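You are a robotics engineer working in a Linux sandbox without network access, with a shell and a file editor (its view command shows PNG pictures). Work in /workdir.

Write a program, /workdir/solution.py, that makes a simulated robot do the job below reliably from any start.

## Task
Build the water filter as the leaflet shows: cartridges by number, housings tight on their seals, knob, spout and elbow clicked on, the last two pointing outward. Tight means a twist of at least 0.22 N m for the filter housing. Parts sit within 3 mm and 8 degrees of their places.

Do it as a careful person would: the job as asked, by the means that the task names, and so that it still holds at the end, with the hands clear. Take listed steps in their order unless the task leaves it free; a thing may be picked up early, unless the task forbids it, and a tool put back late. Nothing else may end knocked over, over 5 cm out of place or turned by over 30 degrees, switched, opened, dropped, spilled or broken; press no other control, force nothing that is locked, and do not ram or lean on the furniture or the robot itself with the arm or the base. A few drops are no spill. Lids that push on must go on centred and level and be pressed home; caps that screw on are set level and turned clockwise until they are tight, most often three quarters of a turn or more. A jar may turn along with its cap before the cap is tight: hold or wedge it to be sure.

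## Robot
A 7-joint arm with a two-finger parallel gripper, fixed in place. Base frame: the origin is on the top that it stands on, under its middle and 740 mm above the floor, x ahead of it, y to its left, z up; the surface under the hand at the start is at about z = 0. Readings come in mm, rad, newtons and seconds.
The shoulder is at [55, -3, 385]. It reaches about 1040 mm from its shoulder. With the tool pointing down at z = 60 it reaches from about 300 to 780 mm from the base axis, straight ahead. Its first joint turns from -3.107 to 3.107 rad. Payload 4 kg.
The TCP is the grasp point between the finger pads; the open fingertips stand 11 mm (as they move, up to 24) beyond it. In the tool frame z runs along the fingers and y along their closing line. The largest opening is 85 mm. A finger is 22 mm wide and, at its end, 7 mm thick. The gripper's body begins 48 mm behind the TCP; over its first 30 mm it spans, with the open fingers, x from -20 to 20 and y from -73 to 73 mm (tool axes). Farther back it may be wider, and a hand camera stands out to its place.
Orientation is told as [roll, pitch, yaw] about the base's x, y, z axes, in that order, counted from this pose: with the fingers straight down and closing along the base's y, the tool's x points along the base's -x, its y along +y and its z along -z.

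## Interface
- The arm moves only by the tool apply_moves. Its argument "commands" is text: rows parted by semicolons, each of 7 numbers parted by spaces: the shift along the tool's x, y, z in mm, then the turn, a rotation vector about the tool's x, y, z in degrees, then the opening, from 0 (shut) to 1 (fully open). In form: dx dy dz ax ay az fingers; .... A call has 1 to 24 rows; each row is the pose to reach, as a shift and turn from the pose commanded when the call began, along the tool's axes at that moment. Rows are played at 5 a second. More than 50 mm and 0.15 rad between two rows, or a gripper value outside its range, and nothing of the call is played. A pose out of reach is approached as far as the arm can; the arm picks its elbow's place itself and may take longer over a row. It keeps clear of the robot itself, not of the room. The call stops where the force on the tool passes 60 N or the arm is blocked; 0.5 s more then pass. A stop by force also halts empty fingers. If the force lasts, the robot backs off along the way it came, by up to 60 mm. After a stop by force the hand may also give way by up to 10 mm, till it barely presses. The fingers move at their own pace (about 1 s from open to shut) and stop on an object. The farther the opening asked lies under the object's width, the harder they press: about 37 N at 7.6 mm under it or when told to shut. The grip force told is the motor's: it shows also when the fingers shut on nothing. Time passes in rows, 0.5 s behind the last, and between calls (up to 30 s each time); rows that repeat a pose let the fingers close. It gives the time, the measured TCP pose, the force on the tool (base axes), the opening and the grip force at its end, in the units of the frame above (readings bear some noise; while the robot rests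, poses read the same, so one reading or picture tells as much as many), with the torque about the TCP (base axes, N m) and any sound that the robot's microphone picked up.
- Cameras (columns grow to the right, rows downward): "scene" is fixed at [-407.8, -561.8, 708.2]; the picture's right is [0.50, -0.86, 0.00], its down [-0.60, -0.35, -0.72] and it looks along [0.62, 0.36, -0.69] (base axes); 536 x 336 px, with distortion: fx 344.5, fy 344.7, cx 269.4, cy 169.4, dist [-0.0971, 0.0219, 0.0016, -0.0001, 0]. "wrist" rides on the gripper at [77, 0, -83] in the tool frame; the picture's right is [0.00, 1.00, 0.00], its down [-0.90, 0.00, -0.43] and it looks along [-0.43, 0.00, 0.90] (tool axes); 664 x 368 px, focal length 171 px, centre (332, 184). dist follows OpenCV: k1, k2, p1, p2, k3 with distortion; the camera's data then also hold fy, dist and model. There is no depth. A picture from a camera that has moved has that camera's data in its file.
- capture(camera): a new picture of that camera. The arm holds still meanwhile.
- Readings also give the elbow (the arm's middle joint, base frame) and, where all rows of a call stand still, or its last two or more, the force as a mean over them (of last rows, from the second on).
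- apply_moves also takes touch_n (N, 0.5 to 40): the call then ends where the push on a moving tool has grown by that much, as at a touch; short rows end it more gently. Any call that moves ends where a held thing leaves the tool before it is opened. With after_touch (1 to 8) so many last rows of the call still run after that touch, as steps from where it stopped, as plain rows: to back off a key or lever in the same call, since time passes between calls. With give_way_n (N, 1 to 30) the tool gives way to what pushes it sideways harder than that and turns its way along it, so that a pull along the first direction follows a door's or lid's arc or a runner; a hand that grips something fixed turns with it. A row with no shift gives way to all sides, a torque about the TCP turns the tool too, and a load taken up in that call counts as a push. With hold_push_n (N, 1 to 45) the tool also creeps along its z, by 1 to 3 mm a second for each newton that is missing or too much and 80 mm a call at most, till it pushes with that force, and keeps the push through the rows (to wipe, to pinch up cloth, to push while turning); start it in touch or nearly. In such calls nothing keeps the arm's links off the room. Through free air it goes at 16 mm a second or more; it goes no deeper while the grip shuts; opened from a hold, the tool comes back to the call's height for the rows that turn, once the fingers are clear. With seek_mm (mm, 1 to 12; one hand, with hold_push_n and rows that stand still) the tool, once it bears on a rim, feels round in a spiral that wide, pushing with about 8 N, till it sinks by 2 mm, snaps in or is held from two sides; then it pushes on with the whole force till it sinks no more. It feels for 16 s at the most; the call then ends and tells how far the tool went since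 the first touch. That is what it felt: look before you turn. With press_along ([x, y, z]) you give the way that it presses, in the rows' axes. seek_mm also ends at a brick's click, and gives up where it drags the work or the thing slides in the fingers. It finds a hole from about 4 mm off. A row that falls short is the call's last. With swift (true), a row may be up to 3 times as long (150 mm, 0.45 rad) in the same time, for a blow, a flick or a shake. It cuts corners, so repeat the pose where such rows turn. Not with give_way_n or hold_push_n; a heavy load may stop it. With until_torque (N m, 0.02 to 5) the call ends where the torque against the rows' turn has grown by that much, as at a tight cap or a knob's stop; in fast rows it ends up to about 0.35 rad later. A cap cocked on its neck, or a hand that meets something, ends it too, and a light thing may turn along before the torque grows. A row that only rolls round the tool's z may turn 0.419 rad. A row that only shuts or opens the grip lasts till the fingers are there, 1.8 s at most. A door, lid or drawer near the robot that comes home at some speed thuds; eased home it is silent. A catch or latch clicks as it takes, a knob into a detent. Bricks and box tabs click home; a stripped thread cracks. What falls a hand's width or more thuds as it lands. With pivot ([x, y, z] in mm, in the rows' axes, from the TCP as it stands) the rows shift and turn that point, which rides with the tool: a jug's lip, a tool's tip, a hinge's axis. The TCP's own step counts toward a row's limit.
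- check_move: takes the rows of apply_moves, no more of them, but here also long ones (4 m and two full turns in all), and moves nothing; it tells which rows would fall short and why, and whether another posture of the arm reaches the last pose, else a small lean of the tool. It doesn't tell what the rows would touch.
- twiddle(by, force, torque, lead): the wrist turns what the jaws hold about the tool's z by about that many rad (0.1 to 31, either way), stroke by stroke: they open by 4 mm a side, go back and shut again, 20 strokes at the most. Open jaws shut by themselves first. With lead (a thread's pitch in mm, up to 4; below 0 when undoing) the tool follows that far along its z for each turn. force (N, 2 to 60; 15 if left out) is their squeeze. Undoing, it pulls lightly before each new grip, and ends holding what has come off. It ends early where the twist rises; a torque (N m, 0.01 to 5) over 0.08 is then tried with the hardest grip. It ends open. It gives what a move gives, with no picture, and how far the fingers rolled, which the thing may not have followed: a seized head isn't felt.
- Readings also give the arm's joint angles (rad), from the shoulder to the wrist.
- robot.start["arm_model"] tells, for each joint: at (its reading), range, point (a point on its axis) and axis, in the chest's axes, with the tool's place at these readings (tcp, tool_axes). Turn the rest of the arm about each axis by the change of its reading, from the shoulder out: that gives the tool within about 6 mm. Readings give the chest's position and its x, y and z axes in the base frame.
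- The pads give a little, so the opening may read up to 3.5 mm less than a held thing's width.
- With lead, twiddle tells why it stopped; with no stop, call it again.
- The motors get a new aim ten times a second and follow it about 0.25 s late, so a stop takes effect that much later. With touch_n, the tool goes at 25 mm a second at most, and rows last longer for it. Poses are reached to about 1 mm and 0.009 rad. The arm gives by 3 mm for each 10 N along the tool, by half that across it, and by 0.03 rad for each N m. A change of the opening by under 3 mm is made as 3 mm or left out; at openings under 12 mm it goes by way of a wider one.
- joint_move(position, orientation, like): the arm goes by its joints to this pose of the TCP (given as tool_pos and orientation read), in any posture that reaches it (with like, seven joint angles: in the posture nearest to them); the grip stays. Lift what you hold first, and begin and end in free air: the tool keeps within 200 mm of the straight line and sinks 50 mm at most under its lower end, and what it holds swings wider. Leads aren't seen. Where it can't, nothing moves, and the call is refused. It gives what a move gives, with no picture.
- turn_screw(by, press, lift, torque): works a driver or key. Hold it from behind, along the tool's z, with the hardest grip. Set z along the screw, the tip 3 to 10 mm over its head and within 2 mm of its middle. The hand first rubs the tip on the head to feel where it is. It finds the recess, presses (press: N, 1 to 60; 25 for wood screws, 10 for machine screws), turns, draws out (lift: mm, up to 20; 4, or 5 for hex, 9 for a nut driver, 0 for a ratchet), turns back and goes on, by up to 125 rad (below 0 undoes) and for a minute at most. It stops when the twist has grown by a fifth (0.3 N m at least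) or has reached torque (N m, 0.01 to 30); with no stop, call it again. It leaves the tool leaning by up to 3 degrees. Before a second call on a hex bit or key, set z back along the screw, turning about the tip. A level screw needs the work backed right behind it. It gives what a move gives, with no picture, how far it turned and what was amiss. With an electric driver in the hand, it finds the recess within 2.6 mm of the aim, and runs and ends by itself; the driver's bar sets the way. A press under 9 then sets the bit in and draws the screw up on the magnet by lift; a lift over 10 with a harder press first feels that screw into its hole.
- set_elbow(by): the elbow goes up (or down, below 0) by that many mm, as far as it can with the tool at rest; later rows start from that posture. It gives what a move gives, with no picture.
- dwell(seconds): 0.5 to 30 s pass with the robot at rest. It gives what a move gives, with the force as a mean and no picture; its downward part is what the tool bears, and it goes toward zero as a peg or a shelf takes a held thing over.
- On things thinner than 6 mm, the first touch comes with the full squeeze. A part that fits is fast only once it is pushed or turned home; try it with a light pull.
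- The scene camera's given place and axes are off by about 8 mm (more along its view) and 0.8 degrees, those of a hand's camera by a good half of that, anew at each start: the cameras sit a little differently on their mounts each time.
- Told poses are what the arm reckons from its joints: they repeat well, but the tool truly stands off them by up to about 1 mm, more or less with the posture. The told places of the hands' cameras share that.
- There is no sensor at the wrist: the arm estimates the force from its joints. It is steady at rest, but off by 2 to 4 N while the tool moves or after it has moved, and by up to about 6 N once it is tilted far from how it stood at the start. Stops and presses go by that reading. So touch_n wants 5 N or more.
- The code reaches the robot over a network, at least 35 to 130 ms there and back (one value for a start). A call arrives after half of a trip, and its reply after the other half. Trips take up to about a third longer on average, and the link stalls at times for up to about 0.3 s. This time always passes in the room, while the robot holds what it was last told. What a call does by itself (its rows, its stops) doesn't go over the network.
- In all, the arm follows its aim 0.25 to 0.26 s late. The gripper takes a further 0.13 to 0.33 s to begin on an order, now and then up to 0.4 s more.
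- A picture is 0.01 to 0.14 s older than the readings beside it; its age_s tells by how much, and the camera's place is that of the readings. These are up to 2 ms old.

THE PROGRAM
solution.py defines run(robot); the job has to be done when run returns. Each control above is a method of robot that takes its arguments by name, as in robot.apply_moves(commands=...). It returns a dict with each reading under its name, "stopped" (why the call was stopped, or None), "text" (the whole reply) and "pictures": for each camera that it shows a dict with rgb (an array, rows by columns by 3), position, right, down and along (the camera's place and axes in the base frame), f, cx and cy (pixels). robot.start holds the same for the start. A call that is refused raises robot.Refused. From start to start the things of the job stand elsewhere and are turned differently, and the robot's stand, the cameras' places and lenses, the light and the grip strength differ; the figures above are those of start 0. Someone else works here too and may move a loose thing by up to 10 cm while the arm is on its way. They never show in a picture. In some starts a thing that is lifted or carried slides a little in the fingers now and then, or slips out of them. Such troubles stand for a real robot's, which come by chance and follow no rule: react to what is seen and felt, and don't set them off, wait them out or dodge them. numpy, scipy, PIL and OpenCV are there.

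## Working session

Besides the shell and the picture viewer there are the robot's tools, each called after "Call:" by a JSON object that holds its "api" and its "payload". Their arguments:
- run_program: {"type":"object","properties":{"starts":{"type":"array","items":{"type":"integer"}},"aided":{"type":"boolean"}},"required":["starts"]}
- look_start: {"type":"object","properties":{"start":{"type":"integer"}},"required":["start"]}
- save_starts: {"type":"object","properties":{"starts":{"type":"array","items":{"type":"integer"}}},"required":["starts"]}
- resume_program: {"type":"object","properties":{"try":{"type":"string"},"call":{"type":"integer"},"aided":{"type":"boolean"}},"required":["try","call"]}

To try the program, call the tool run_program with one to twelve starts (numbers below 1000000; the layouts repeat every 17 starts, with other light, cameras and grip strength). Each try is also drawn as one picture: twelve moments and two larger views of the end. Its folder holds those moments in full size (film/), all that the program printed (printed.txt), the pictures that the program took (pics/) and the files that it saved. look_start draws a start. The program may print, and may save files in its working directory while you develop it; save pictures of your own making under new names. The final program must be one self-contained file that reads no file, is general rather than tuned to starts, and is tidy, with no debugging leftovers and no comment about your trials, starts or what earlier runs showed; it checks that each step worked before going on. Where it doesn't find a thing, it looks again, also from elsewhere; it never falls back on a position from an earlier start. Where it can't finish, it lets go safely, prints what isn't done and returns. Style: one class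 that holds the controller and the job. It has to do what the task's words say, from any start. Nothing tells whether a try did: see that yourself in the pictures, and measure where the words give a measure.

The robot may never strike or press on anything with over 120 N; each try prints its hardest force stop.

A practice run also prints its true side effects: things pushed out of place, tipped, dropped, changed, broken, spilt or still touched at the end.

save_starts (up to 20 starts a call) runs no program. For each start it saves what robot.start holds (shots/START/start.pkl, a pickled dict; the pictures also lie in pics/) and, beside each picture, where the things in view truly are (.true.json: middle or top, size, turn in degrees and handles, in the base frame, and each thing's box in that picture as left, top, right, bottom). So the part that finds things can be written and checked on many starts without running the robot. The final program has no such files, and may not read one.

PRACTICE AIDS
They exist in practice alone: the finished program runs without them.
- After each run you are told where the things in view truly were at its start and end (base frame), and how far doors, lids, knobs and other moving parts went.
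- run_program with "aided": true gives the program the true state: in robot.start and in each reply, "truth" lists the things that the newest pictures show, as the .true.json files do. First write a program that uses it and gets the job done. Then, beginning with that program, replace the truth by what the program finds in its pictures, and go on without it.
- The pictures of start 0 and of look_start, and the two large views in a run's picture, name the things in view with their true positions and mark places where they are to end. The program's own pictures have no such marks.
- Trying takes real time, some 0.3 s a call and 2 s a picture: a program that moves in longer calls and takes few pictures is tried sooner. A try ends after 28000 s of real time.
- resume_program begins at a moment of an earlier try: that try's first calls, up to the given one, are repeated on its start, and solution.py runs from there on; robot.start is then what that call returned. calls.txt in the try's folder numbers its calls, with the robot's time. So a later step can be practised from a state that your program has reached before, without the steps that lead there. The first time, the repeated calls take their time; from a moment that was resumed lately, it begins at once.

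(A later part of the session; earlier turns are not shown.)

Call:
{"api": "run_program", "payload": {"starts": [300,301,302,303,304,305,306,307,308,309]}}

```text
start 300: the program ran to its end; ended at 910 s after 357 calls; force stops 0; side effects: none; picture: runs/046_start300/film.png
truly, at the start (base frame, mm): water filter base middle [128.0, -239.0, 34.0], turned -141.0 degrees; housing seal middle [300.0, -285.0, 19.0], turned -134.0 degrees; sediment cartridge middle [300.0, -111.0, 50.0], turned -136.0 degrees; housing seal middle [237.0, -350.0, 19.0], turned -134.0 degrees; carbon cartridge middle [246.0, -9.0, 50.0], turned -134.0 degrees; housing seal middle [175.0, -414.0, 19.0], turned -134.0 degrees; mineral cartridge middle [391.0, -144.0, 50.0], turned -89.0 degrees; filter housing middle [-94.0, -434.0, 58.0], turned -139.0 degrees; filter housing middle [-42.0, -500.0, 58.0], turned -109.0 degrees; filter housing middle [154.0, -629.0, 58.0], turned 71.0 degrees; gooseneck spout middle [-166.0, -304.0, 65.0], turned 67.0 degrees; inlet elbow middle [329.0, -6.0, 18.0], turned -177.0 degrees; flow knob middle [370.0, -59.0, 13.0], turned 153.0 degrees; leaflet middle [362.0, -442.0, 133.0], turned -138.0 degrees; seal rest middle [237.0, -350.0, 8.0], turned -134.0 degrees
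truly, at the end (base frame, mm): water filter base middle [128.0, -239.0, 34.0], turned -142.0 degrees; sediment cartridge middle [200.0, -193.0, 92.0], turned -168.0 degrees; carbon cartridge middle [133.0, -245.0, 92.0], turned 135.0 degrees; mineral cartridge middle [66.0, -298.0, 92.0], turned -170.0 degrees; filter housing middle [133.0, -245.0, 104.0], turned 177.0 degrees; filter housing middle [200.0, -192.0, 104.0], turned -117.0 degrees; filter housing middle [66.0, -297.0, 104.0], turned 68.0 degrees; gooseneck spout middle [14.0, -361.0, 107.0], turned -143.0 degrees; inlet elbow middle [254.0, -150.0, 60.0], turned -143.0 degrees; flow knob middle [-3.0, -307.0, 55.0], turned 21.0 degrees; seal rest middle [237.0, -349.0, 8.0], turned -134.0 degrees; leaflet middle [362.0, -442.0, 133.0], turned -138.0 degrees

start 301: the program ran to its end; ended at 1389 s after 610 calls; force stops 0; side effects: none; picture: runs/046_start301/film.png
truly, at the start (base frame, mm): water filter base middle [237.0, 357.0, 34.0], turned -85.0 degrees; housing seal middle [398.0, 349.0, 19.0], turned -86.0 degrees; sediment cartridge middle [280.0, 586.0, 50.0], turned -75.0 degrees; housing seal middle [405.0, 259.0, 19.0], turned -86.0 degrees; carbon cartridge middle [185.0, 603.0, 50.0], turned -75.0 degrees; housing seal middle [412.0, 170.0, 19.0], turned -86.0 degrees; mineral cartridge middle [399.0, 562.0, 50.0], turned 71.0 degrees; filter housing middle [190.0, 112.0, 58.0], turned -70.0 degrees; filter housing middle [312.0, 100.0, 58.0], turned -148.0 degrees; filter housing middle [416.0, 20.0, 58.0], turned -87.0 degrees; gooseneck spout middle [241.0, -29.0, 65.0], turned -45.0 degrees; inlet elbow middle [287.0, 729.0, 18.0], turned -38.0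 degrees; flow knob middle [267.0, 666.0, 13.0], turned -145.0 degrees; leaflet middle [562.0, 337.0, 133.0], turned -88.0 degrees; seal rest middle [405.0, 259.0, 8.0], turned -86.0 degrees
truly, at the end (base frame, mm): water filter base middle [235.0, 356.0, 34.0], turned -85.0 degrees; housing seal middle [236.0, 442.0, 44.0], turned -59.0 degrees; sediment cartridge middle [237.0, 441.0, 92.0], turned -55.0 degrees; carbon cartridge middle [244.0, 357.0, 92.0], turned -85.0 degrees; mineral cartridge middle [250.0, 272.0, 92.0], turned 68.0 degrees; filter housing middle [250.0, 272.0, 104.0], turned -50.0 degrees; filter housing middle [243.0, 356.0, 104.0], turned -99.0 degrees; filter housing middle [236.0, 441.0, 104.0], turned -41.0 degrees; gooseneck spout middle [275.0, 193.0, 107.0], turned -85.0 degrees; inlet elbow middle [230.0, 509.0, 60.0], turned -84.0 degrees; flow knob middle [220.0, 208.0, 55.0], turned -34.0 degrees; seal rest middle [404.0, 260.0, 8.0], turned -86.0 degrees; leaflet middle [562.0, 337.0, 133.0], turned -88.0 degrees
Trouble: the elbow does not sit as it should
Trouble: the hand met something in its way
Trouble: the hand met something in its way
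Trouble: the hand met something in its way
Trouble: the hand met something in its way
Trouble: the hand met something in its way
Giving up: the elbow could not be fitted. Not fitted: elbow

start 302: the program ran to its end; ended at 852 s after 356 calls; force stops 0; side effects: none; picture: runs/046_start302/film.png
truly, at the start (base frame, mm): water filter base middle [420.0, -78.0, 34.0], turned -33.0 degrees; housing seal middle [456.0, 113.0, 19.0], turned -52.0 degrees; sediment cartridge middle [295.0, 144.0, 50.0], turned -154.0 degrees; housing seal middle [511.0, 42.0, 19.0], turned -52.0 degrees; carbon cartridge middle [233.0, 169.0, 50.0], turned -17.0 degrees; housing seal middle [566.0, -30.0, 19.0], turned -52.0 degrees; mineral cartridge middle [400.0, 256.0, 50.0], turned -52.0 degrees; filter housing middle [572.0, -274.0, 58.0], turned -37.0 degrees; filter housing middle [672.0, -170.0, 58.0], turned 49.0 degrees; filter housing middle [815.0, -218.0, 58.0], turned 55.0 degrees; gooseneck spout middle [699.0, -266.0, 65.0], turned 102.0 degrees; inlet elbow middle [145.0, 117.0, 18.0], turned 166.0 degrees; flow knob middle [336.0, 270.0, 13.0], turned 139.0 degrees; seal rest middle [511.0, 42.0, 8.0], turned -52.0 degrees
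truly, at the end (base frame, mm): water filter base middle [419.0, -79.0, 34.0], turned -33.0 degrees; housing seal middle [423.0, -73.0, 45.0], turned -53.0 degrees; sediment cartridge middle [352.0, -26.0, 92.0], turned -153.0 degrees; housing seal middle [352.0, -26.0, 45.0], turned -50.0 degrees; carbon cartridge middle [424.0, -72.0, 92.0], turned -76.0 degrees; housing seal middle [494.0, -117.0, 44.0], turned 30.0 degrees; mineral cartridge middle [495.0, -118.0, 92.0], turned -101.0 degrees; filter housing middle [352.0, -26.0, 104.0], turned -14.0 degrees; filter housing middle [423.0, -72.0, 104.0], turned 62.0 degrees; filter housing middle [495.0, -118.0, 104.0], turned 5.0 degrees; gooseneck spout middle [572.0, -146.0, 107.0], turned -33.0 degrees; inlet elbow middle [294.0, 11.0, 60.0], turned -32.0 degrees; flow knob middle [527.0, -180.0, 55.0], turned 27.0 degrees; seal rest middle [512.0, 42.0, 8.0], turned -52.0 degrees

start 303: the program ran to its end; ended at 863 s after 360 calls; force stops 0; side effects: none; picture: runs/046_start303/film.png
truly, at the start (base frame, mm): water filter base middle [329.0, -285.0, 34.0], turned -180.0 degrees; housing seal middle [394.0, -402.0, 19.0], turned -178.0 degrees; sediment cartridge middle [579.0, -236.0, 50.0], turned 141.0 degrees; housing seal middle [304.0, -405.0, 19.0], turned -178.0 degrees; carbon cartridge middle [425.0, -151.0, 50.0], turned 46.0 degrees; housing seal middle [214.0, -409.0, 19.0], turned -178.0 degrees; mineral cartridge middle [570.0, -393.0, 50.0], turned 8.0 degrees; filter housing middle [190.0, -144.0, 58.0], turned 157.0 degrees; filter housing middle [66.0, -182.0, 58.0], turned -142.0 degrees; filter housing middle [79.0, -422.0, 58.0], turned -46.0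 degrees; gooseneck spout middle [-36.0, -165.0, 65.0], turned -151.0 degrees; inlet elbow middle [586.0, -326.0, 18.0], turned 87.0 degrees; flow knob middle [726.0, -198.0, 13.0], turned 21.0 degrees
truly, at the end (base frame, mm): water filter base middle [329.0, -283.0, 34.0], turned 180.0 degrees; sediment cartridge middle [414.0, -291.0, 92.0], turned 121.0 degrees; carbon cartridge middle [329.0, -291.0, 92.0], turned 25.0 degrees; mineral cartridge middle [244.0, -292.0, 92.0], turned 5.0 degrees; filter housing middle [329.0, -291.0, 104.0], turned 165.0 degrees; filter housing middle [244.0, -291.0, 104.0], turned -86.0 degrees; filter housing middle [414.0, -291.0, 104.0], turned -28.0 degrees; gooseneck spout middle [163.0, -309.0, 107.0], turned 180.0 degrees; inlet elbow middle [483.0, -292.0, 60.0], turned 179.0 degrees; flow knob middle [183.0, -256.0, 55.0], turned 171.0 degrees; leaflet middle [388.0, -576.0, 133.0], turned -178.0 degrees; seal rest middle [303.0, -406.0, 8.0], turned -178.0 degrees

start 304: the program ran to its end; ended at 873 s after 357 calls; force stops 0; side effects: none; picture: runs/046_start304/film.png
truly, at the start (base frame, mm): water filter base middle [417.0, 31.0, 34.0], turned -136.0 degrees; housing seal middle [584.0, 48.0, 19.0], turned -130.0 degrees; sediment cartridge middle [538.0, 266.0, 50.0], turned 143.0 degrees; housing seal middle [527.0, -21.0, 19.0], turned -130.0 degrees; carbon cartridge middle [490.0, 307.0, 50.0], turned -46.0 degrees; housing seal middle [469.0, -90.0, 19.0], turned -130.0 degrees; mineral cartridge middle [761.0, 120.0, 50.0], turned -95.0 degrees; filter housing middle [198.0, -94.0, 58.0], turned -77.0 degrees; filter housing middle [253.0, -184.0, 58.0], turned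 -144.0 degrees; filter housing middle [338.0, -223.0, 58.0], turned -34.0 degrees; gooseneck spout middle [127.0, -185.0, 65.0], turned -172.0 degrees; inlet elbow middle [681.0, 409.0, 18.0], turned -130.0 degrees; flow knob middle [690.0, 228.0, 13.0], turned 76.0 degrees; seal rest middle [527.0, -21.0, 8.0], turned -130.0 degrees; leaflet middle [631.0, -178.0, 133.0], turned -137.0 degrees
truly, at the end (base frame, mm): water filter base middle [413.0, 30.0, 34.0], turned -137.0 degrees; sediment cartridge middle [480.0, 81.0, 92.0], turned -177.0 degrees; carbon cartridge middle [419.0, 24.0, 92.0], turned -77.0 degrees; mineral cartridge middle [356.0, -34.0, 92.0], turned -106.0 degrees; filter housing middle [356.0, -34.0, 104.0], turned -27.0 degrees; filter housing middle [419.0, 24.0, 104.0], turned -96.0 degrees; filter housing middle [481.0, 82.0, 104.0], turned 2.0 degrees; gooseneck spout middle [309.0, -102.0, 107.0], turned -137.0 degrees; inlet elbow middle [531.0, 128.0, 60.0], turned -137.0 degrees; flow knob middle [288.0, -50.0, 55.0], turned 34.0 degrees; seal rest middle [528.0, -26.0, 8.0], turned -128.0 degrees; leaflet middle [631.0, -178.0, 133.0], turned -137.0 degrees

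start 305: the program ran to its end; ended at 1185 s after 505 calls; force stops 0; side effects: none; picture: runs/046_start305/film.png
truly, at the start (base frame, mm): water filter base middle [165.0, -219.0, 34.0], turned -133.0 degrees; housing seal middle [309.0, -251.0, 19.0], turned -132.0 degrees; sediment cartridge middle [285.0, -3.0, 50.0], turned -143.0 degrees; housing seal middle [248.0, -317.0, 19.0], turned -132.0 degrees; carbon cartridge middle [363.0, -31.0, 50.0], turned 28.0 degrees; housing seal middle [188.0, -384.0, 19.0], turned -132.0 degrees; mineral cartridge middle [386.0, -176.0, 50.0], turned -48.0 degrees; filter housing middle [-1.0, -188.0, 58.0], turned 180.0 degrees; filter housing middle [-73.0, -325.0, 58.0], turned -130.0 degrees; filter housing middle [69.0, -562.0, 58.0], turned -135.0 degrees; gooseneck spout middle [-189.0, -337.0, 65.0], turned 144.0 degrees; inlet elbow middle [401.0, 50.0, 18.0], turned -83.0 degrees; flow knob middle [514.0, -78.0, 13.0], turned -16.0 degrees; leaflet middle [394.0, -402.0, 133.0], turned -132.0 degrees; scrap tray middle [567.0, 72.0, 11.0], turned -135.0 degrees; seal rest middle [248.0, -317.0, 8.0], turned -132.0 degrees
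truly, at the end (base frame, mm): water filter base middle [164.0, -218.0, 34.0], turned -133.0 degrees; sediment cartridge middle [228.0, -161.0, 92.0], turned 177.0 degrees; carbon cartridge middle [171.0, -223.0, 92.0], turned -63.0 degrees; mineral cartridge middle [112.0, -285.0, 92.0], turned -139.0 degrees; filter housing middle [112.0, -285.0, 104.0], turned 179.0 degrees; filter housing middle [228.0, -161.0, 104.0], turned -88.0 degrees; filter housing middle [170.0, -223.0, 104.0], turned -156.0 degrees; gooseneck spout middle [70.0, -357.0, 107.0], turned -133.0 degrees; inlet elbow middle [275.0, -111.0, 60.0], turned -130.0 degrees; flow knob middle [45.0, -306.0, 55.0], turned -166.0 degrees; seal rest middle [248.0, -317.0, 8.0], turned -132.0 degrees; leaflet middle [394.0, -402.0, 133.0], turned -132.0 degrees
Trouble: the seal slipped out of the fingers
Trouble: the fingers missed the elbow

start 306: the program ran to its end; ended at 1002 s after 420 calls; force stops 0; side effects: none; picture: runs/046_start306/film.png
truly, at the start (base frame, mm): water filter base middle [110.0, -240.0, 34.0], turned -130.0 degrees; housing seal middle [247.0, -303.0, 19.0], turned -142.0 degrees; sediment cartridge middle [339.0, -265.0, 50.0], turned -129.0 degrees; housing seal middle [176.0, -358.0, 19.0], turned -142.0 degrees; carbon cartridge middle [256.0, -44.0, 50.0], turned 142.0 degrees; housing seal middle [105.0, -413.0, 19.0], turned -142.0 degrees; mineral cartridge middle [369.0, -216.0, 50.0], turned 47.0 degrees; filter housing middle [-155.0, -346.0, 58.0], turned -48.0 degrees; filter housing middle [-21.0, -470.0, 58.0], turned -131.0 degrees; filter housing middle [52.0, -528.0, 58.0], turned -102.0 degrees; gooseneck spout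 middle [-95.0, -432.0, 65.0], turned 36.0 degrees; inlet elbow middle [399.0, -18.0, 18.0], turned 4.0 degrees; flow knob middle [305.0, -192.0, 13.0], turned -85.0 degrees; seal rest middle [176.0, -358.0, 8.0], turned -142.0 degrees; leaflet middle [280.0, -525.0, 133.0], turned -134.0 degrees; scrap tray middle [532.0, 37.0, 11.0], turned -135.0 degrees
truly, at the end (base frame, mm): water filter base middle [109.0, -239.0, 34.0], turned -131.0 degrees; housing seal middle [171.0, -179.0, 44.0], turned -69.0 degrees; sediment cartridge middle [171.0, -180.0, 92.0], turned -80.0 degrees; housing seal middle [59.0, -308.0, 44.0], turned -175.0 degrees; carbon cartridge middle [116.0, -244.0, 92.0], turned 72.0 degrees; mineral cartridge middle [60.0, -308.0, 92.0], turned -10.0 degrees; filter housing middle [171.0, -180.0, 104.0], turned 6.0 degrees; filter housing middle [115.0, -244.0, 104.0], turned -173.0 degrees; filter housing middle [60.0, -309.0, 104.0], turned -134.0 degrees; gooseneck spout middle [21.0, -381.0, 107.0], turned -131.0 degrees; inlet elbow middle [216.0, -128.0, 60.0], turned -131.0 degrees; flow knob middle [-6.0, -332.0, 55.0], turned 154.0 degrees; seal rest middle [177.0, -360.0, 8.0], turned -142.0 degrees

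start 307: the program ran to its end; ended at 987 s after 414 calls; force stops 0; side effects: none; picture: runs/046_start307/film.png
truly, at the start (base frame, mm): water filter base middle [436.0, -77.0, 34.0], turned -49.0 degrees; housing seal middle [473.0, 58.0, 19.0], turned -46.0 degrees; sediment cartridge middle [328.0, 183.0, 50.0], turned -75.0 degrees; housing seal middle [535.0, -7.0, 19.0], turned -46.0 degrees; carbon cartridge middle [238.0, 28.0, 50.0], turned 37.0 degrees; housing seal middle [598.0, -72.0, 19.0], turned -46.0 degrees; mineral cartridge middle [402.0, 153.0, 50.0], turned 132.0 degrees; filter housing middle [441.0, -307.0, 58.0], turned -142.0 degrees; filter housing middle [653.0, -259.0, 58.0], turned -44.0 degrees; filter housing middle [742.0, -153.0, 58.0], turned -17.0 degrees; gooseneck spout middle [529.0, -436.0, 65.0], turned -152.0 degrees; inlet elbow middle [154.0, 224.0, 18.0], turned 155.0 degrees; flow knob middle [371.0, 231.0, 13.0], turned -34.0 degrees; leaflet middle [667.0, 147.0, 133.0], turned -45.0 degrees; seal rest middle [535.0, -7.0, 8.0], turned -46.0 degrees
truly, at the end (base frame, mm): water filter base middle [434.0, -77.0, 34.0], turned -48.0 degrees; housing seal middle [498.0, -135.0, 45.0], turned -71.0 degrees; sediment cartridge middle [383.0, -9.0, 92.0], turned -83.0 degrees; carbon cartridge middle [440.0, -72.0, 92.0], turned 7.0 degrees; mineral cartridge middle [497.0, -135.0, 92.0], turned 92.0 degrees; filter housing middle [383.0, -9.0, 104.0], turned -112.0 degrees; filter housing middle [497.0, -135.0, 104.0], turned -72.0 degrees; filter housing middle [440.0, -72.0, 104.0], turned -36.0 degrees; gooseneck spout middle [564.0, -183.0, 107.0], turned -48.0 degrees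; inlet elbow middle [337.0, 42.0, 60.0], turned -48.0 degrees; flow knob middle [512.0, -204.0, 55.0], turned -162.0 degrees; seal rest middle [535.0, -6.0, 8.0], turned -46.0 degrees; leaflet middle [667.0, 147.0, 133.0], turned -45.0 degrees
Trouble: the elbow does not sit as it should

start 308: the program ran to its end; ended at 920 s after 382 calls; force stops 0; side effects: none; picture: runs/046_start308/film.png
truly, at the start (base frame, mm): water filter base middle [357.0, -251.0, 34.0], turned -174.0 degrees; housing seal middle [478.0, -395.0, 19.0], turned 174.0 degrees; sediment cartridge middle [608.0, -287.0, 50.0], turned -55.0 degrees; housing seal middle [388.0, -386.0, 19.0], turned 174.0 degrees; carbon cartridge middle [602.0, -105.0, 50.0], turned -133.0 degrees; housing seal middle [299.0, -377.0, 19.0], turned 174.0 degrees; mineral cartridge middle [608.0, -353.0, 50.0], turned -113.0 degrees; filter housing middle [212.0, -91.0, 58.0], turned 58.0 degrees; filter housing middle [37.0, -246.0, 58.0], turned 149.0 degrees; filter housing middle [43.0, -366.0, 58.0], turned 178.0 degrees; gooseneck spout middle [-28.0, -163.0, 65.0], turned -159.0 degrees; inlet elbow middle [754.0, -281.0, 18.0], turned 88.0 degrees; flow knob middle [716.0, -192.0, 13.0], turned -95.0 degrees; seal rest middle [388.0, -386.0, 8.0], turned 174.0 degrees; leaflet middle [322.0, -549.0, 133.0], turned -179.0 degrees
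truly, at the end (base frame, mm): water filter base middle [356.0, -250.0, 34.0], turned -174.0 degrees; sediment cartridge middle [442.0, -250.0, 92.0], turned -10.0 degrees; carbon cartridge middle [357.0, -258.0, 92.0], turned -153.0 degrees; mineral cartridge middle [272.0, -266.0, 92.0], turned -113.0 degrees; filter housing middle [273.0, -266.0, 104.0], turned 78.0 degrees; filter housing middle [357.0, -258.0, 104.0], turned -154.0 degrees; filter housing middle [442.0, -250.0, 104.0], turned -131.0 degrees; gooseneck spout middle [194.0, -292.0, 107.0], turned -174.0 degrees; inlet elbow middle [510.0, -243.0, 60.0], turned -174.0 degrees; flow knob middle [208.0, -237.0, 55.0], turned 95.0 degrees; seal rest middle [390.0, -382.0, 8.0], turned 174.0 degrees; leaflet middle [322.0, -549.0, 133.0], turned -179.0 degrees

start 309: the program ran to its end; ended at 843 s after 333 calls; force stops 0; side effects: none; picture: runs/046_start309/film.png
truly, at the start (base frame, mm): water filter base middle [495.0, -75.0, 34.0], turned -47.0 degrees; housing seal middle [490.0, 79.0, 19.0], turned -44.0 degrees; sediment cartridge middle [363.0, 173.0, 50.0], turned 138.0 degrees; housing seal middle [555.0, 17.0, 19.0], turned -44.0 degrees; carbon cartridge middle [237.0, -69.0, 50.0], turned 146.0 degrees; housing seal middle [620.0, -45.0, 19.0], turned -44.0 degrees; mineral cartridge middle [353.0, 252.0, 50.0], turned 160.0 degrees; filter housing middle [509.0, -351.0, 58.0], turned 58.0 degrees; filter housing middle [691.0, -280.0, 58.0], turned -84.0 degrees; filter housing middle [753.0, -210.0, 58.0], turned -135.0 degrees; gooseneck spout middle [597.0, -457.0, 65.0], turned 74.0 degrees; inlet elbow middle [246.0, 45.0, 18.0], turned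 -53.0 degrees; flow knob middle [270.0, 178.0, 13.0], turned -46.0 degrees; leaflet middle [682.0, 110.0, 133.0], turned -49.0 degrees; seal rest middle [555.0, 17.0, 8.0], turned -44.0 degrees
truly, at the end (base frame, mm): water filter base middle [495.0, -75.0, 34.0], turned -47.0 degrees; sediment cartridge middle [443.0, -7.0, 92.0], turned 78.0 degrees; carbon cartridge middle [501.0, -69.0, 92.0], turned 156.0 degrees; mineral cartridge middle [559.0, -132.0, 92.0], turned 99.0 degrees; filter housing middle [443.0, -7.0, 104.0], turned 101.0 degrees; filter housing middle [501.0, -69.0, 104.0], turned -157.0 degrees; filter housing middle [559.0, -132.0, 104.0], turned -158.0 degrees; gooseneck spout middle [627.0, -178.0, 107.0], turned -47.0 degrees; inlet elbow middle [396.0, 43.0, 60.0], turned -47.0 degrees; flow knob middle [575.0, -200.0, 55.0], turned -166.0 degrees; seal rest middle [556.0, 17.0, 8.0], turned -44.0 degrees; leaflet middle [682.0, 110.0, 133.0], turned -49.0 degrees
```

```bash
cd /workdir && ls runs/046_start301 runs/046_start301/pics | head -30; wc -l runs/046_start301/calls.txt; sed -n 330,460p runs/046_start301/calls.txt | cut -c1-170
```

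```text
runs/046_start301:
calls.txt
film
film.png
pics
printed.txt
solution.py

runs/046_start301/pics:
000_scene.json
000_scene.png
000_wrist.json
000_wrist.png
005_wrist.json
005_wrist.png
008_wrist.json
008_wrist.png
010_wrist.json
010_wrist.png
012_wrist.json
012_wrist.png
015_wrist.json
015_wrist.png
017_wrist.json
017_wrist.png
020_wrist.json
020_wrist.png
022_wrist.json
022_wrist.png
025_wrist.json
610 runs/046_start301/calls.txt
330 812.4 s apply_moves
331 812.5 s capture
332 813.9 s apply_moves
333 816.2 s apply_moves
334 818.0 s apply_moves
335 819.5 s apply_moves
336 824.7 s apply_moves
337 824.8 s capture
338 825.8 s apply_moves
339 826.7 s apply_moves
340 830.4 s apply_moves
341 831.5 s apply_moves
342 832.7 s apply_moves
343 835.8 s apply_moves
344 836.9 s apply_moves
345 838.1 s apply_moves
346 840.8 s apply_moves
347 842.0 s apply_moves
348 842.9 s apply_moves
349 846.2 s apply_moves
350 847.3 s apply_moves
351 848.3 s apply_moves
352 851.0 s apply_moves
353 852.2 s apply_moves
354 853.2 s apply_moves
355 856.2 s apply_moves
356 857.4 s apply_moves
357 858.3 s apply_moves
358 861.4 s apply_moves
359 862.6 s apply_moves
360 863.5 s apply_moves
361 867.6 s apply_moves
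362 869.5 s apply_moves
363 871.1 s apply_moves
364 872.6 s apply_moves
365 878.7 s apply_moves
366 882.4 s apply_moves
367 882.4 s capture
368 884.0 s apply_moves
369 884.1 s capture
370 885.3 s apply_moves
371 887.6 s apply_moves
372 889.2 s apply_moves
373 890.9 s apply_moves
374 894.2 s apply_moves
375 894.3 s capture
376 895.3 s apply_moves
377 896.2 s apply_moves
378 900.0 s apply_moves
379 901.3 s apply_moves
380 902.5 s apply_moves
381 905.7 s apply_moves
382 906.9 s apply_moves
383 908.0 s apply_moves
384 911.1 s apply_moves
385 912.3 s apply_moves
386 913.2 s apply_moves
387 916.4 s apply_moves
388 917.6 s apply_moves
389 918.5 s apply_moves
390 922.7 s apply_moves
391 924.0 s apply_moves
392 925.6 s apply_moves
393 928.5 s apply_moves
394 928.5 s capture
395 933.5 s apply_moves
396 933.5 s capture
397 939.5 s apply_moves
398 940.3 s apply_moves
399 941.4 s apply_moves
400 944.8 s apply_moves
401 948.1 s apply_moves
402 951.5 s apply_moves
403 954.9 s apply_moves
404 958.2 s apply_moves
405 960.7 s apply_moves
406 962.3 s apply_moves
407 964.6 s apply_moves
408 969.3 s apply_moves
409 969.4 s capture
410 971.8 s apply_moves
411 973.8 s set_elbow
412 973.8 s capture
413 976.0 s apply_moves
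414 976.0 s capture
415 978.1 s apply_moves
416 978.2 s capture
417 980.5 s apply_moves
418 980.6 s capture
419 985.5 s apply_moves
420 985.5 s capture
421 990.9 s apply_moves
422 991.0 s capture
423 996.2 s apply_moves
424 996.2 s capture
425 998.0 s apply_moves
426 998.0 s capture
427 1003.4 s apply_moves
428 1005.3 s set_elbow
429 1005.3 s capture
430 1010.3 s apply_moves
431 1010.3 s capture
432 1012.5 s apply_moves
433 1012.6 s capture
434 1026.8 s apply_moves
435 1026.8 s capture
436 1031.8 s apply_moves
437 1033.6 s set_elbow
438 1033.7 s capture
439 1041.2 s apply_moves
440 1042.2 s apply_moves
441 1042.2 s capture
442 1043.9 s apply_moves
443 1043.9 s capture
444 1045.2 s apply_moves
445 1047.5 s apply_moves
446 1049.3 s apply_moves
447 1050.5 s apply_moves
448 1051.8 s apply_moves
449 1053.4 s apply_moves
450 1055.7 s apply_moves
451 1060.5 s apply_moves
452 1060.5 s capture
453 1062.9 s apply_moves
454 1062.9 s capture
455 1065.1 s apply_moves
456 1065.1 s capture
457 1067.3 s apply_moves
458 1067.4 s capture
459 1070.1 s apply_moves
460 1070.2 s capture
```

```bash
cd /workdir && cat src/f_job.py
```

```text
# ---------------------------------------------------------------------------- the job

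ATTEMPTS = 6                            # at each step
TIGHT = 0.4                             # N m
SLIDE = 30.0                            # how far a part may slide down in the fingers
SURE, DOUBTFUL = 1.2, 0.5               # merits of a guess from afar
# The wrist's radius, the camera's heading and the range of bearings (degrees) in the search for the base.
SWEEPS = ((390, 0, (-105, 70)), (400, 2.3, (60, -120)), (450, 1.3, (-95, 60)))
# Where a part is lowered in turn, from its seat's middle; the second place gives the rim's height.
PROBES = [(0, 0), (0, 4.5), (0, 0), (1.5, 0), (-1.5, 0), (0, 1.5), (0, -1.5), (3, 0), (-3, 0),
          (4.5, 0), (-4.5, 0), (1.5, 1.5), (-1.5, 1.5), (1.5, -1.5), (-1.5, -1.5)]


class FilterBuilder:
    """Holds the controller and the job. Any trouble is raised as a RuntimeError."""

    def __init__(self, robot):
        self.robot, self.reply = robot, robot.start
        self.troubles = (RuntimeError, robot.Refused)
        self.aim, self.opening, self.clicked = self.hand, FULL_GAP, False
        self.mount, self.gain = np.eye(4), None
        self.world = Record(base=None, leaflet=None, rest=None, parts=[], clutter=None, field=None, tried=[])
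        self.load = None

    # ------------------------------------------------------------------------ moving

    @property
    def hand(self):
        pose = pose_of(self.reply['tool_pos'])
        pose[:3, :3] = Rotation.from_euler('xyz', self.reply['orientation']).as_matrix() * [-1, 1, -1]
        return pose

    def note(self, reply, aim=None):
        """Takes in the reply to a call that was to end at an aim; raises if the load is gone."""
        self.reply = reply
        arrived = aim is not None and not reply['stopped'] and length((aim - self.hand)[:3, 3]) < 1.8
        self.aim = aim if arrived else self.hand
        self.clicked |= any(sound in str(reply.get('heard')) for sound in ('snap', 'click'))
        if self.load:
            self.load.part.pose = self.hand @ self.load.in_hand
            if 'left the tool' in str(reply['stopped']) or reply['finger_gap'] < self.load.width / 2:
                kind, self.load = self.load.part.kind, None
                raise RuntimeError(f'the {kind} slipped out of the fingers')

    def rows(self, poses):
        steps = np.linalg.inv(self.aim) @ np.array(poses)
        turns = Rotation.from_matrix(steps[:, :3, :3]).as_rotvec(degrees=True)
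        return '; '.join(' '.join(f'{value:.3f}' for value in (*step[:3, 3], *turn, self.opening / FULL_GAP))
                         for step, turn in zip(steps, turns))

    def play(self, poses, **stops):
        """Goes through the poses; tells whether one of the stops asked for ended that."""
        while poses:
            batch, poses = poses[:24], poses[24:]
            self.note(self.robot.apply_moves(commands=self.rows(batch), **stops), batch[-1])
            if 'left the tool' in str(self.reply['stopped']):
                passed = length((np.array(batch) - self.hand)[:, :3, 3]).argmin()
                poses = batch[passed:] + poses
            elif self.reply['stopped']:
                if stops:
                    return True
                raise RuntimeError(self.reply['stopped'])
        return False

    def move(self, goal, stride=20, **stops):
        """Goes straight to a pose; after a touch the aim stays on that line."""
        start = self.aim
        stopped = self.play(spaced(np.array([start, goal]), stride), **stops)
        if stopped and "row's line" in self.reply['stopped']:
            way = (goal - start)[:3, 3]
            self.aim = between(start, goal, (self.hand - start)[:3, 3] @ way / (way @ way + 1e-9))
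        return stopped

    def rise(self, height):
        self.move(within_reach(raised(self.aim, height)))

    def lower(self, depth, touch=7, stride=3):
        """Goes down by a depth or until a touch; tells whether it touched."""
        return self.move(raised(self.aim, -depth), stride, touch_n=touch)

    def slide_in(self, goal):
        """Goes straight to a pose that should be free."""
        if self.move(goal, 5, touch_n=8) and length(self.hand[:3, 3] - goal[:3, 3]) > 3:
            raise RuntimeError('the hand met something in its way')

    def travel(self, goal):
        """Goes to a pose over everything in the way."""
        goal = within_reach(goal)
        self.unwind()
        if self.world.clutter is None:
            path = arch(self.aim, goal, max(self.aim[2, 3], goal[2, 3]))
        else:
            widest = round(max(self.opening, self.reply['finger_gap']))
            shape, part = np.vstack([hand_points(widest), hand_points(0)]), None
            if self.load:
                part = self.load.part
                points = points_of(part)
                shape = np.vstack([shape, local(self.hand, points), local(self.hand, points - (0, 0, SLIDE))])
            path = route(ground_of(self.world, part), self.aim, goal, shape)
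        self.play(spaced(path, 30 if self.load else 45) + [goal])
        if length(self.hand[:3, 3] - goal[:3, 3]) > 12 or 'out of reach' in self.reply['text']:
            self.aim = self.hand
            raise RuntimeError('the arm did not get where it should')
        self.aim = between(self.aim, self.hand, 0.25)
        if abs((self.reply['elbow'] - SHOULDER) @ unit(np.cross(wrist_of(goal), (0, 0, 1)))) > 130:
            self.note({**self.robot.set_elbow(by=150), 'stopped': None}, self.aim)

    def unwind(self):
        """Brings a shoulder or wrist that has turned over back to its plain posture, high above all."""
        joints = self.reply['joint angles']
        wound_up = abs(joints[6] - to_polar(self.aim)[3]) > 4
        if wound_up or abs(joints[2]) > 2 or abs(joints[4]) > 1.7 and joints[5] < 0:
            height, bearing = HIGH + 70, float(np.clip(to_polar(self.aim)[0], -1.2, 1.2))
            top = within_reach(raised(self.aim, height - self.aim[2, 3]))
            self.play(spaced(arch(self.aim, top, height), 30))
            position = from_polar((bearing, 460, height, 0, 0, 0))[:3, 3].tolist()
            with suppress(self.robot.Refused):
                self.note(self.robot.joint_move(position=position, orientation=[0, 0, wrap(bearing + PI)],
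                                                like=[bearing, 0.4, 0, 1.4, 0, 1.3, 0]))
            DBG('TEXT unwound', joints, self.reply['joint angles'])

    def go_high(self):
        self.travel(raised(self.aim, HIGH - self.aim[2, 3]))
        self.opening = FULL_GAP

    def set_fingers(self, opening):
        self.opening = opening
        self.play([self.aim] * 2)

    # ------------------------------------------------------------------------ looking

    def look(self):
        picture = self.robot.capture(camera='wrist')['pictures']['wrist']
        view = mounted(make_view(picture, self.reply['finger_gap']), self.mount)
        return view if self.gain is None else coloured(view, self.gain)

    def look_from(self, poses):
        views = []
        for pose in poses:
            self.travel(pose)
            views.append(self.look())
        return views

    def find_base(self):
        """Sweeps the table for the filter's base, and calibrates the camera on it."""
        views, base = [], None
        self.go_high()
        for radius, heading, bearings in SWEEPS:
            views += self.look_from(from_polar((bearing, radius, HIGH, heading, 0, 0))
                                    for bearing in np.radians(np.linspace(*bearings, 6)))
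            self.gain = colour_gain([view.image for view in views])
            base = search_base([coloured(view, self.gain) for view in views])
            if base is not None:
                poses = calibration_poses(base)
                close = self.look_from([raised(poses[0], HIGH - poses[0][2, 3]), *poses,
                                        raised(poses[-1], HIGH - poses[-1][2, 3])])
                mount, base, support = calibrate(nearest_views(views, base[:3, 3], 3) + close, base)
                if support > 0.7:
                    views = [mounted(view, mount) for view in views + close]
                    self.mount = mount
                    self.world.base = max(both_ways(base), key=partial(spigots_shown, close))
                    return views
        raise RuntimeError("the filter's base was not found")

    def survey(self, views, hunches=()):
        """Looks over the whole work place for the parts that are not yet on the base.

        A hunch is a part as it might be after a trouble; all of its kind get a close look.
        """
        world = self.world
        spots = [(x, y, 0) for y in (-150, 130) for x in (-420, -260, -90, 90, 240, 370)]
        poses = sorted((overlook(spot, HIGH) for spot in carried(world.base, spots)),
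                       key=lambda pose: to_polar(pose)[0])
        self.go_high()
        views = views + self.look_from(poses)
        world.parts = [part for part in world.parts if part.seat is not None]
        self.track_base(views)
        leaflet = search_leaflet(views, world.base)
        world.leaflet = world.leaflet if leaflet is None else leaflet
        doubts = []
        for kind in RODS:
            if is_lacking(world, kind) and all(hunch.kind != kind for hunch in hunches):
                for merit, part in guess_parts(views, world, kind, rests_of(kind)[:1]):
                    if merit < SURE:
                        doubts.append((merit, part))
                    elif is_lacking(world, kind) and is_possible(world, part):
                        world.parts.append(part)
                        DBG('sure', kind, merit, ISIT(part))
        world.clutter = find_clutter(views, world)
        self.settle([doubt for doubt in doubts if is_lacking(world, doubt[1].kind)])
        for kind in filter(partial(is_lacking, world), RODS):
            self.settle([(np.inf, hunch) for hunch in hunches if hunch.kind == kind]
                        + guess_parts(views, world, kind, rests_of(kind)))
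        world.clutter = find_clutter(views, world)
        if world.field is None:
            places = [world.base[:2, 3]] + [part.pose[:2, 3] for part in world.parts]
            world.field, world.rest = cv2.convexHull(np.float32(places)), find_rest(world)
        for part in world.parts:
            if is_lying(part.pose) and part.kind not in ('seal', *POINTING):
                self.tell_ends(part)

    def settle(self, doubts):
        """Takes a close look at doubtful guesses while parts of their kinds are lacking."""
        world = self.world
        for merit, guess in sorted(doubts, key=lambda doubt: -doubt[0])[:8]:
            if merit > DOUBTFUL and is_lacking(world, guess.kind) and is_possible(world, guess):
                views = self.close_views(guess)
                others = guess_parts(views, world, guess.kind, rests_of(guess.kind), middle_of(guess))
                part, support = best_reading(views, world, [guess] + [other for _, other in others[:3]])
                DBG('doubt', part.kind, merit, support, local(world.base, middle_of(part)), tilt_of(part.pose), ERR(part))
                if is_shown(world, part, support) and is_possible(world, part):
                    world.parts.append(part)

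    def close_views(self, part):
        """Looks at a part from near and from two sides."""
        poses = sorted(close_poses(self.world, middle_of(part)),
                       key=lambda pose: abs(to_polar(pose)[3] - to_polar(self.hand)[3]))
        self.opening = FULL_GAP
        views = [masked(view, self.world, part) for view in self.look_from(poses)]
        DBG('close', CASE('examine', self, part))
        return views

    def tell_ends(self, part):
        """Looks at both ends of a lying round part; its foot is the hollow one."""
        height, readings = HEIGHTS[part.kind], []
        for end, way in ((0, -1), (height, 1)):
            self.travel(facing_pose(self.world, carried(part.pose, (0, 0, end)), way * part.pose[:3, 2]))
            view = self.look()
            part.pose = fit([view], part.kind, part.pose, (3, 3, 0, 0, 0, 0.1))[0]
            readings.append(hollowness(view, part, end))
            DBG('end', part.kind, end, readings[-1], CASE('end%d' % end, self, part))
        if readings[1] > readings[0]:
            part.pose = part.pose @ pose_of((0, 0, height), (PI, 0, 0))

    def locate(self, plan):
        """Comes to a part from above, and measures on the way where exactly it is."""
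        part, views = plan.part, []
        self.opening = plan.grip.gap
        for clearance in (65, 12):
            entry = part.pose @ plan.take @ pose_of((0, 0, -RUN_IN))
            tips = carried(entry, hand_points(self.opening))[:, 2].min()
            pose = raised(entry, max(0, top_of(part) + clearance - tips))
            if views:
                self.move(within_reach(pose))
            else:
                self.travel(pose)
            views.append(masked(self.look(), self.world, part))
            part.pose, support = refit(views, self.world, part)
            DBG('locate', part.kind, support, ERR(part, standing(0, 0, 0, yaw_of(pose))), CASE('locate', self, part))
            if not is_shown(self.world, part, support + 0.05):
                raise RuntimeError(f'the {part.kind} is not where it was')

    def measure_base(self, views, seat, spread=4, least=0.85):
        """Finds the base anew around a seat; tells whether the least share of its outline shows."""
        world = self.world
        base, support = fit([masked(view, world) for view in views], 'base', world.base,
                            (spread, spread, 0, 0, 0, spread / 200), (8, 4, 2, 1.5), world.base @ seat)
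        DBG('base', support, local(world.base, (base @ seat)[:3, 3])[:2] - seat[:2, 3])
        if support > least:
            move_base(world, base)
        return support > least

    def track_base(self, views):
        """Finds the base in views from afar, even if it has been moved."""
        def near():
            return nearest_views(views, self.world.base[:3, 3])

        if not self.measure_base(near(), np.eye(4)):
            base, heading = search_base(views), self.world.base[:3, 0]
            if base is not None:
                move_base(self.world, max(both_ways(base), key=lambda pose: pose[:3, 0] @ heading))
            if not self.measure_base(near(), np.eye(4), 10, 0.55):
                raise RuntimeError("the filter's base was not found")

    def inspect_base(self):
        """Measures the base from above both of its ends."""
        ends = carried(self.world.base, [(-130, 0, 0), (130, 0, 0)])
        ends = sorted(ends, key=lambda end: length(end - self.hand[:3, 3]))
        if not self.measure_base(self.look_from(overlook(end, 230) for end in ends), np.eye(4)):
            raise RuntimeError('the base is not where it was')

    # ------------------------------------------------------------------------ carrying

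    def take(self, plan):
        """Grips a part that has just been located, and lifts it; off a post it goes gently straight up."""
        part, grip = plan.part, plan.grip
        pose = part.pose @ plan.take
        self.world.tried.append(pose)
        self.move(pose @ pose_of((0, 0, -RUN_IN)))
        if grip.width < 7:
            self.slide_in(pose @ pose_of((0, 0, -8)))
            if self.lower(12, stride=2) and self.hand[2, 3] - pose[2, 3] > 2.5:
                raise RuntimeError(f'the fingers did not get down beside the {part.kind}')
        else:
            self.slide_in(pose)
        self.set_fingers(grip.pinch)
        width = self.reply['finger_gap']
        if not -1 - grip.width / 20 < width - grip.width < 3:
            raise RuntimeError(f'the fingers missed the {part.kind}')
        in_hand = pose_of(local(self.hand, pose[:3, 3]) * (1, 0, 1)) @ np.linalg.inv(plan.hold)
        if is_on_post(self.world, part):
            self.slide_in(raised(self.aim, POST_TOP - DECK + 5))
        self.load = Record(part=part, in_hand=in_hand, width=width, gap=grip.gap)
        self.world.tried.pop()
        self.move(self.aim @ pose_of((0, 0, -RUN_IN)), 12)

    def release(self):
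        load, self.load = self.load, None
        self.set_fingers(load.gap)

    def holding(self, pose):
        """The hand's pose that brings the load to a pose."""
        return pose @ np.linalg.inv(self.load.in_hand)

    def set_down(self, spot):
        part = self.load.part
        self.travel(self.holding(raised(spot, SLIDE + 5)))
        self.lower(SLIDE + 10, 6, 2)
        self.release()
        part.pose = spot
        self.move(within_reach(self.aim @ pose_of((0, 0, -50))))

    def drag(self, part):
        """Draws a part that cannot be gripped into the open, with the fingertips on top of it."""
        cost, pose, shift = plan_drag(self.world, part)
        DBG('TEXT drag', cost, to_polar(pose), shift)
        if cost < TOO_DEAR:
            self.opening = DRAG_GAP
            self.reach_onto(pose, 20)
            self.lower(30, 6, 2)
            self.move(pose_of(shift) @ self.aim, 4, touch_n=20)

    def fetch(self, kind, seat):
        """Takes up a part in a grasp that suits its seat; gives the seat as the part will arrive."""
        for _ in range(3):
            goal = raised(self.world.base @ seat, (NECK_TOP + 1 - DECK) * (kind == 'seal'))
            loose = [part for part in self.world.parts if part.kind == kind and part.seat is None]
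            in_the_way = [part for part in loose if length(part.pose[:2, 3] - goal[:2, 3]) < 60]
            if not loose:
                raise RuntimeError(f'no {kind} was found')
            plan = min((plan_carry(self.world, part, goal) for part in in_the_way or loose),
                       key=lambda plan: plan.cost)
            DBG('plan', kind, plan.cost, plan.grip.width, to_polar(plan.part.pose @ plan.take), plan.spot is None)
            if plan.cost > TOO_DEAR:
                self.drag(plan.part)
                raise RuntimeError(f'the hand cannot get at the {kind}')
            self.locate(plan)
            self.take(plan)
            if plan.spot is None:
                return seat @ plan.turn
            self.set_down(plan.spot)
        raise RuntimeError(f'no grasp suits the {kind}')

    def line_up(self, seat, height, go):
        """Brings the load to a height over its seat, by what the camera shows of the base."""
        go(self.holding(raised(self.world.base @ seat, height)))
        if not self.measure_base([self.look()], seat, 2, 0.5):
            raise RuntimeError('the base is not where it was')
        DBG('load', self.load.part.kind, ERR(self.load.part, standing(0, 0, 0, yaw_of(self.hand))))
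        self.move(self.holding(raised(self.world.base @ seat, height)))

    def insert(self, seat, foot, rim, push=0):
        """Lowers the load to the height of its foot, feeling about while it lands on a rim instead.

        With a push, it must also click under that force.
        """
        part, goal, depth = self.load.part, self.world.base @ seat, rim - foot
        for probe in PROBES:
            aside = pose_of(carried(standing(0, 0, 0, yaw_of(self.hand)), (*probe, 0))) @ goal
            self.move(self.holding(raised(aside, part.pose[2, 3] - goal[2, 3])))
            self.lower(part.pose[2, 3] - foot + 4, 6, 2.5)
            DBG('probe', probe, part.pose[2, 3])
            if part.pose[2, 3] < rim - depth / 2:
                if push:
                    self.lower(25, push, 2)
                if self.clicked or not push:
                    return
            rim = max(rim, part.pose[2, 3])
            self.rise(depth + 10)
        raise RuntimeError(f'the {part.kind} did not go onto its seat')

    def reach_onto(self, pose, clearance):
        """Brings the empty hand to a clearance over a pose."""
        self.travel(raised(pose, clearance + 15))
        self.move(raised(pose, clearance))

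    def touch_top(self, part):
        """Brings the shut fingertips onto a part's top; tells how much too high it stands."""
        pose = press_pose(self.world, part, self.hand)
        self.opening = 0
        self.reach_onto(pose, 20)
        self.lower(28, 6, 2)
        DBG('top', self.hand[2, 3] - pose[2, 3])
        return self.hand[2, 3] - pose[2, 3]

    def place(self, kind, seat):
        """Fetches a part and leaves it on its seat."""
        seat = self.fetch(kind, seat)
        part = self.load.part
        if kind == 'seal':
            self.line_up(seat, 45, self.travel)
            if self.reply['finger_gap'] < self.load.width - 1.2:
                raise RuntimeError('the seal sags in the fingers')
            self.lower(part.pose[2, 3] - NECK_TOP - 1)
        elif kind == 'housing':
            self.line_up(seat, HEIGHTS['carbon'] + SLIDE, self.travel)
            self.line_up(seat, 35, self.slide_in)
            self.insert(seat, LOOSE_HOUSING, NECK_TOP)
        elif kind in CARTRIDGES:
            self.line_up(seat, SPIGOT_TOP - DECK + SLIDE, self.travel)
            self.insert(seat, DECK, NECK_TOP)
        else:
            self.line_up(seat, POST_TOP - DECK + SLIDE, self.travel)
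            self.insert(seat, DECK + 1, POST_TOP, 24 * (kind == 'spout'))
        self.release()
        part.pose, part.seat = self.world.base @ seat, seat
        self.rise(50)
        return part

    # ------------------------------------------------------------------------ fastening

    def seat_seal(self, seal):
        """Pushes the seal down its neck while it is seen to hang; tells whether it is down."""
        for _ in range(6):
            found, support = best_reading(self.close_views(seal), self.world, [seal])
            DBG('seated', top_of(found) - top_of(seal), ERR(seal))
            if not is_shown(self.world, found, support) or not is_on(found, seal.pose):
                break
            if top_of(found) < top_of(seal) + 3:
                return True
            self.push_seal(seal, unit(found.pose[:3, 2] * (-1, -1, 0)))
        return False

    def push_seal(self, seal, uphill):
        """Centres a hanging seal between the fingers, then pushes it down, its high side first."""
        pose = straddle_pose(self.world, seal, uphill)
        uphill = pose[:3, 1] * np.sign(pose[:3, 1] @ uphill)
        self.opening = STRADDLE + 22
        self.reach_onto(pose, 28)
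        self.lower(31)
        self.set_fingers(STRADDLE + 3)
        self.set_fingers(STRADDLE + 14)
        self.move(raised(pose, 28))
        self.set_fingers(STRADDLE)
        for shift in (-5, -1.5, -0.5, 0.5, 1.5):
            self.move(pose_of(shift * uphill) @ raised(pose, self.aim[2, 3] - pose[2, 3] + 1))
            self.lower(self.hand[2, 3] - pose[2, 3] + 3, 10)
            DBG('straddle', shift, self.hand[2, 3] - pose[2, 3])
            if self.hand[2, 3] - pose[2, 3] < 5:
                break
        self.set_fingers(STRADDLE + 14)
        self.rise(40)

    def tighten(self, housing):
        """Screws a housing on; tells whether it got tight and came down on its seal."""
        pose = turning_pose(self.world, housing, self.hand)
        self.opening = TURNING_GRIP.gap
        self.reach_onto(pose, 35)
        self.slide_in(raised(pose, LOOSE_HOUSING - housing.pose[2, 3]))
        tight = self.twiddle() if tilt_of(pose) > PI - 0.01 else self.turn_leaning(housing.pose)
        self.rise(35)
        self.inspect_base()
        excess = self.touch_top(housing)
        self.rise(20)
        if not tight and abs(excess) < 4:
            raise RuntimeError('the housing is not yet tight')
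        return abs(excess) < 2

    def twiddle(self):
        """Turns what is between the upright fingers clockwise; tells whether it got tight."""
        stop = None
        for _ in range(3):
            if not stop:
                self.note(self.robot.twiddle(by=16, force=15, torque=TIGHT, lead=THREAD_PITCH))
                stop = self.reply['stopped']
                DBG('twiddle', self.reply['fingers rolled'], str(stop)[-25:], self.reply['joint angles'])
        self.opening = self.reply['finger_gap']
        self.rise(35)
        self.move(self.aim @ standing(0, 0, 0, 0.9 * self.reply['joint angles'][-1]))
        DBG('unwound', self.reply['joint angles'])
        return 'torque asked for' in str(stop)

    def turn_leaning(self, axis):
        """Does the same by strokes about an upright axis, where the hand has to lean."""
        def stroke(angle, lead):
            return [axis @ standing(0, 0, lead * a / (2 * PI), a) @ np.linalg.inv(axis) @ self.aim
                    for a in np.linspace(0, angle, int(abs(angle) / 0.08) + 2)[1:]]

        gap, stops = self.opening, 0
        for _ in range(18):
            self.set_fingers(0)
            heading = yaw_of(self.hand)
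            stopped = self.play(stroke(-STROKE, THREAD_PITCH), until_torque=TIGHT)
            turned = wrap(heading - yaw_of(self.hand))
            DBG('stroke', turned, stopped, self.reply['moment'], self.reply['force'])
            self.set_fingers(gap)
            stops = stops + 1 if stopped and (turned < 0.3 or not stops) else 0
            if stops == 2:
                return True
            self.play(stroke(turned, 0))
        return False

    def click_on(self, part):
        """Presses the knob or the elbow home with a small circling motion, if it stands right."""
        if part.kind in POINTING:
            pose = refit(self.close_views(part), self.world, part)[0]
            DBG('pointing', np.degrees(wrap(yaw_of(pose) - yaw_of(part.pose))), ERR(part))
            if abs(wrap(yaw_of(pose) - yaw_of(part.pose))) > 0.1:
                return False
        if abs(self.touch_top(part)) > 5:
            return False
        for radius, force in ((0.5, 25), (1.5, 25), (3, 25), (2, 35)):
            self.play([pose_of(offset) @ self.aim for offset in circle(radius, 0, 12)] + [self.aim] * 2,
                      hold_push_n=force, press_along=(-self.aim[2, :3]).tolist())
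            DBG('press', radius, self.reply['force'], self.hand[2, 3])
            if self.clicked:
                self.rise(30)
                return True
        return False

    def fasten(self, part):
        """Does what is left once a part is on its seat; tells whether it is then fitted."""
        if part.kind == 'seal':
            return self.seat_seal(part)
        if part.kind == 'housing':
            return self.tighten(part)
        return part.kind in CARTRIDGES or self.clicked or self.click_on(part)

    # ------------------------------------------------------------------------ the whole

    def let_go(self):
        """Gets the hand free and empty after a trouble."""
        if not self.load:
            self.set_fingers(min(FULL_GAP, max(self.opening, self.reply['finger_gap'] + 8)))
        self.rise(45)
        if self.load:
            self.set_down(resting_place(self.world, self.load))

    def do_step(self, kind, seat):
        """Fits one part; after a trouble it looks at everything anew and goes on from there."""
        self.clicked = False
        for attempt in range(ATTEMPTS):
            try:
                if attempt:
                    self.let_go()
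                if self.world.field is None:
                    self.survey(self.find_base())
                elif attempt:
                    self.survey([], [new_part(kind, self.world.base @ seat)])
                part = part_on(self.world, kind, seat) or self.place(kind, seat)
                if self.fasten(part):
                    return
                part.seat = None
                raise RuntimeError(f'the {kind} does not sit as it should')
            except self.troubles as trouble:
                print(f'Trouble: {trouble}')
                DBG('TROUBLE', attempt, self.hand[:3, 3], self.look() and WHERE(kind))
        raise RuntimeError(f'the {kind} could not be fitted')

    def build(self):
        left = list(STEPS)
        try:
            while left:
                self.do_step(*left[0])
                left.pop(0)
        except self.troubles as trouble:
            print(f'Giving up: {trouble}. Not fitted:', ', '.join(kind for kind, _ in left))
        with suppress(*self.troubles):
            self.let_go()
            self.go_high()
        DBG('DONE', self.look_from([overlook(self.world.base[:3, 3], HIGH)]) and FINAL())


def run(robot):
    FilterBuilder(robot).build()
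```

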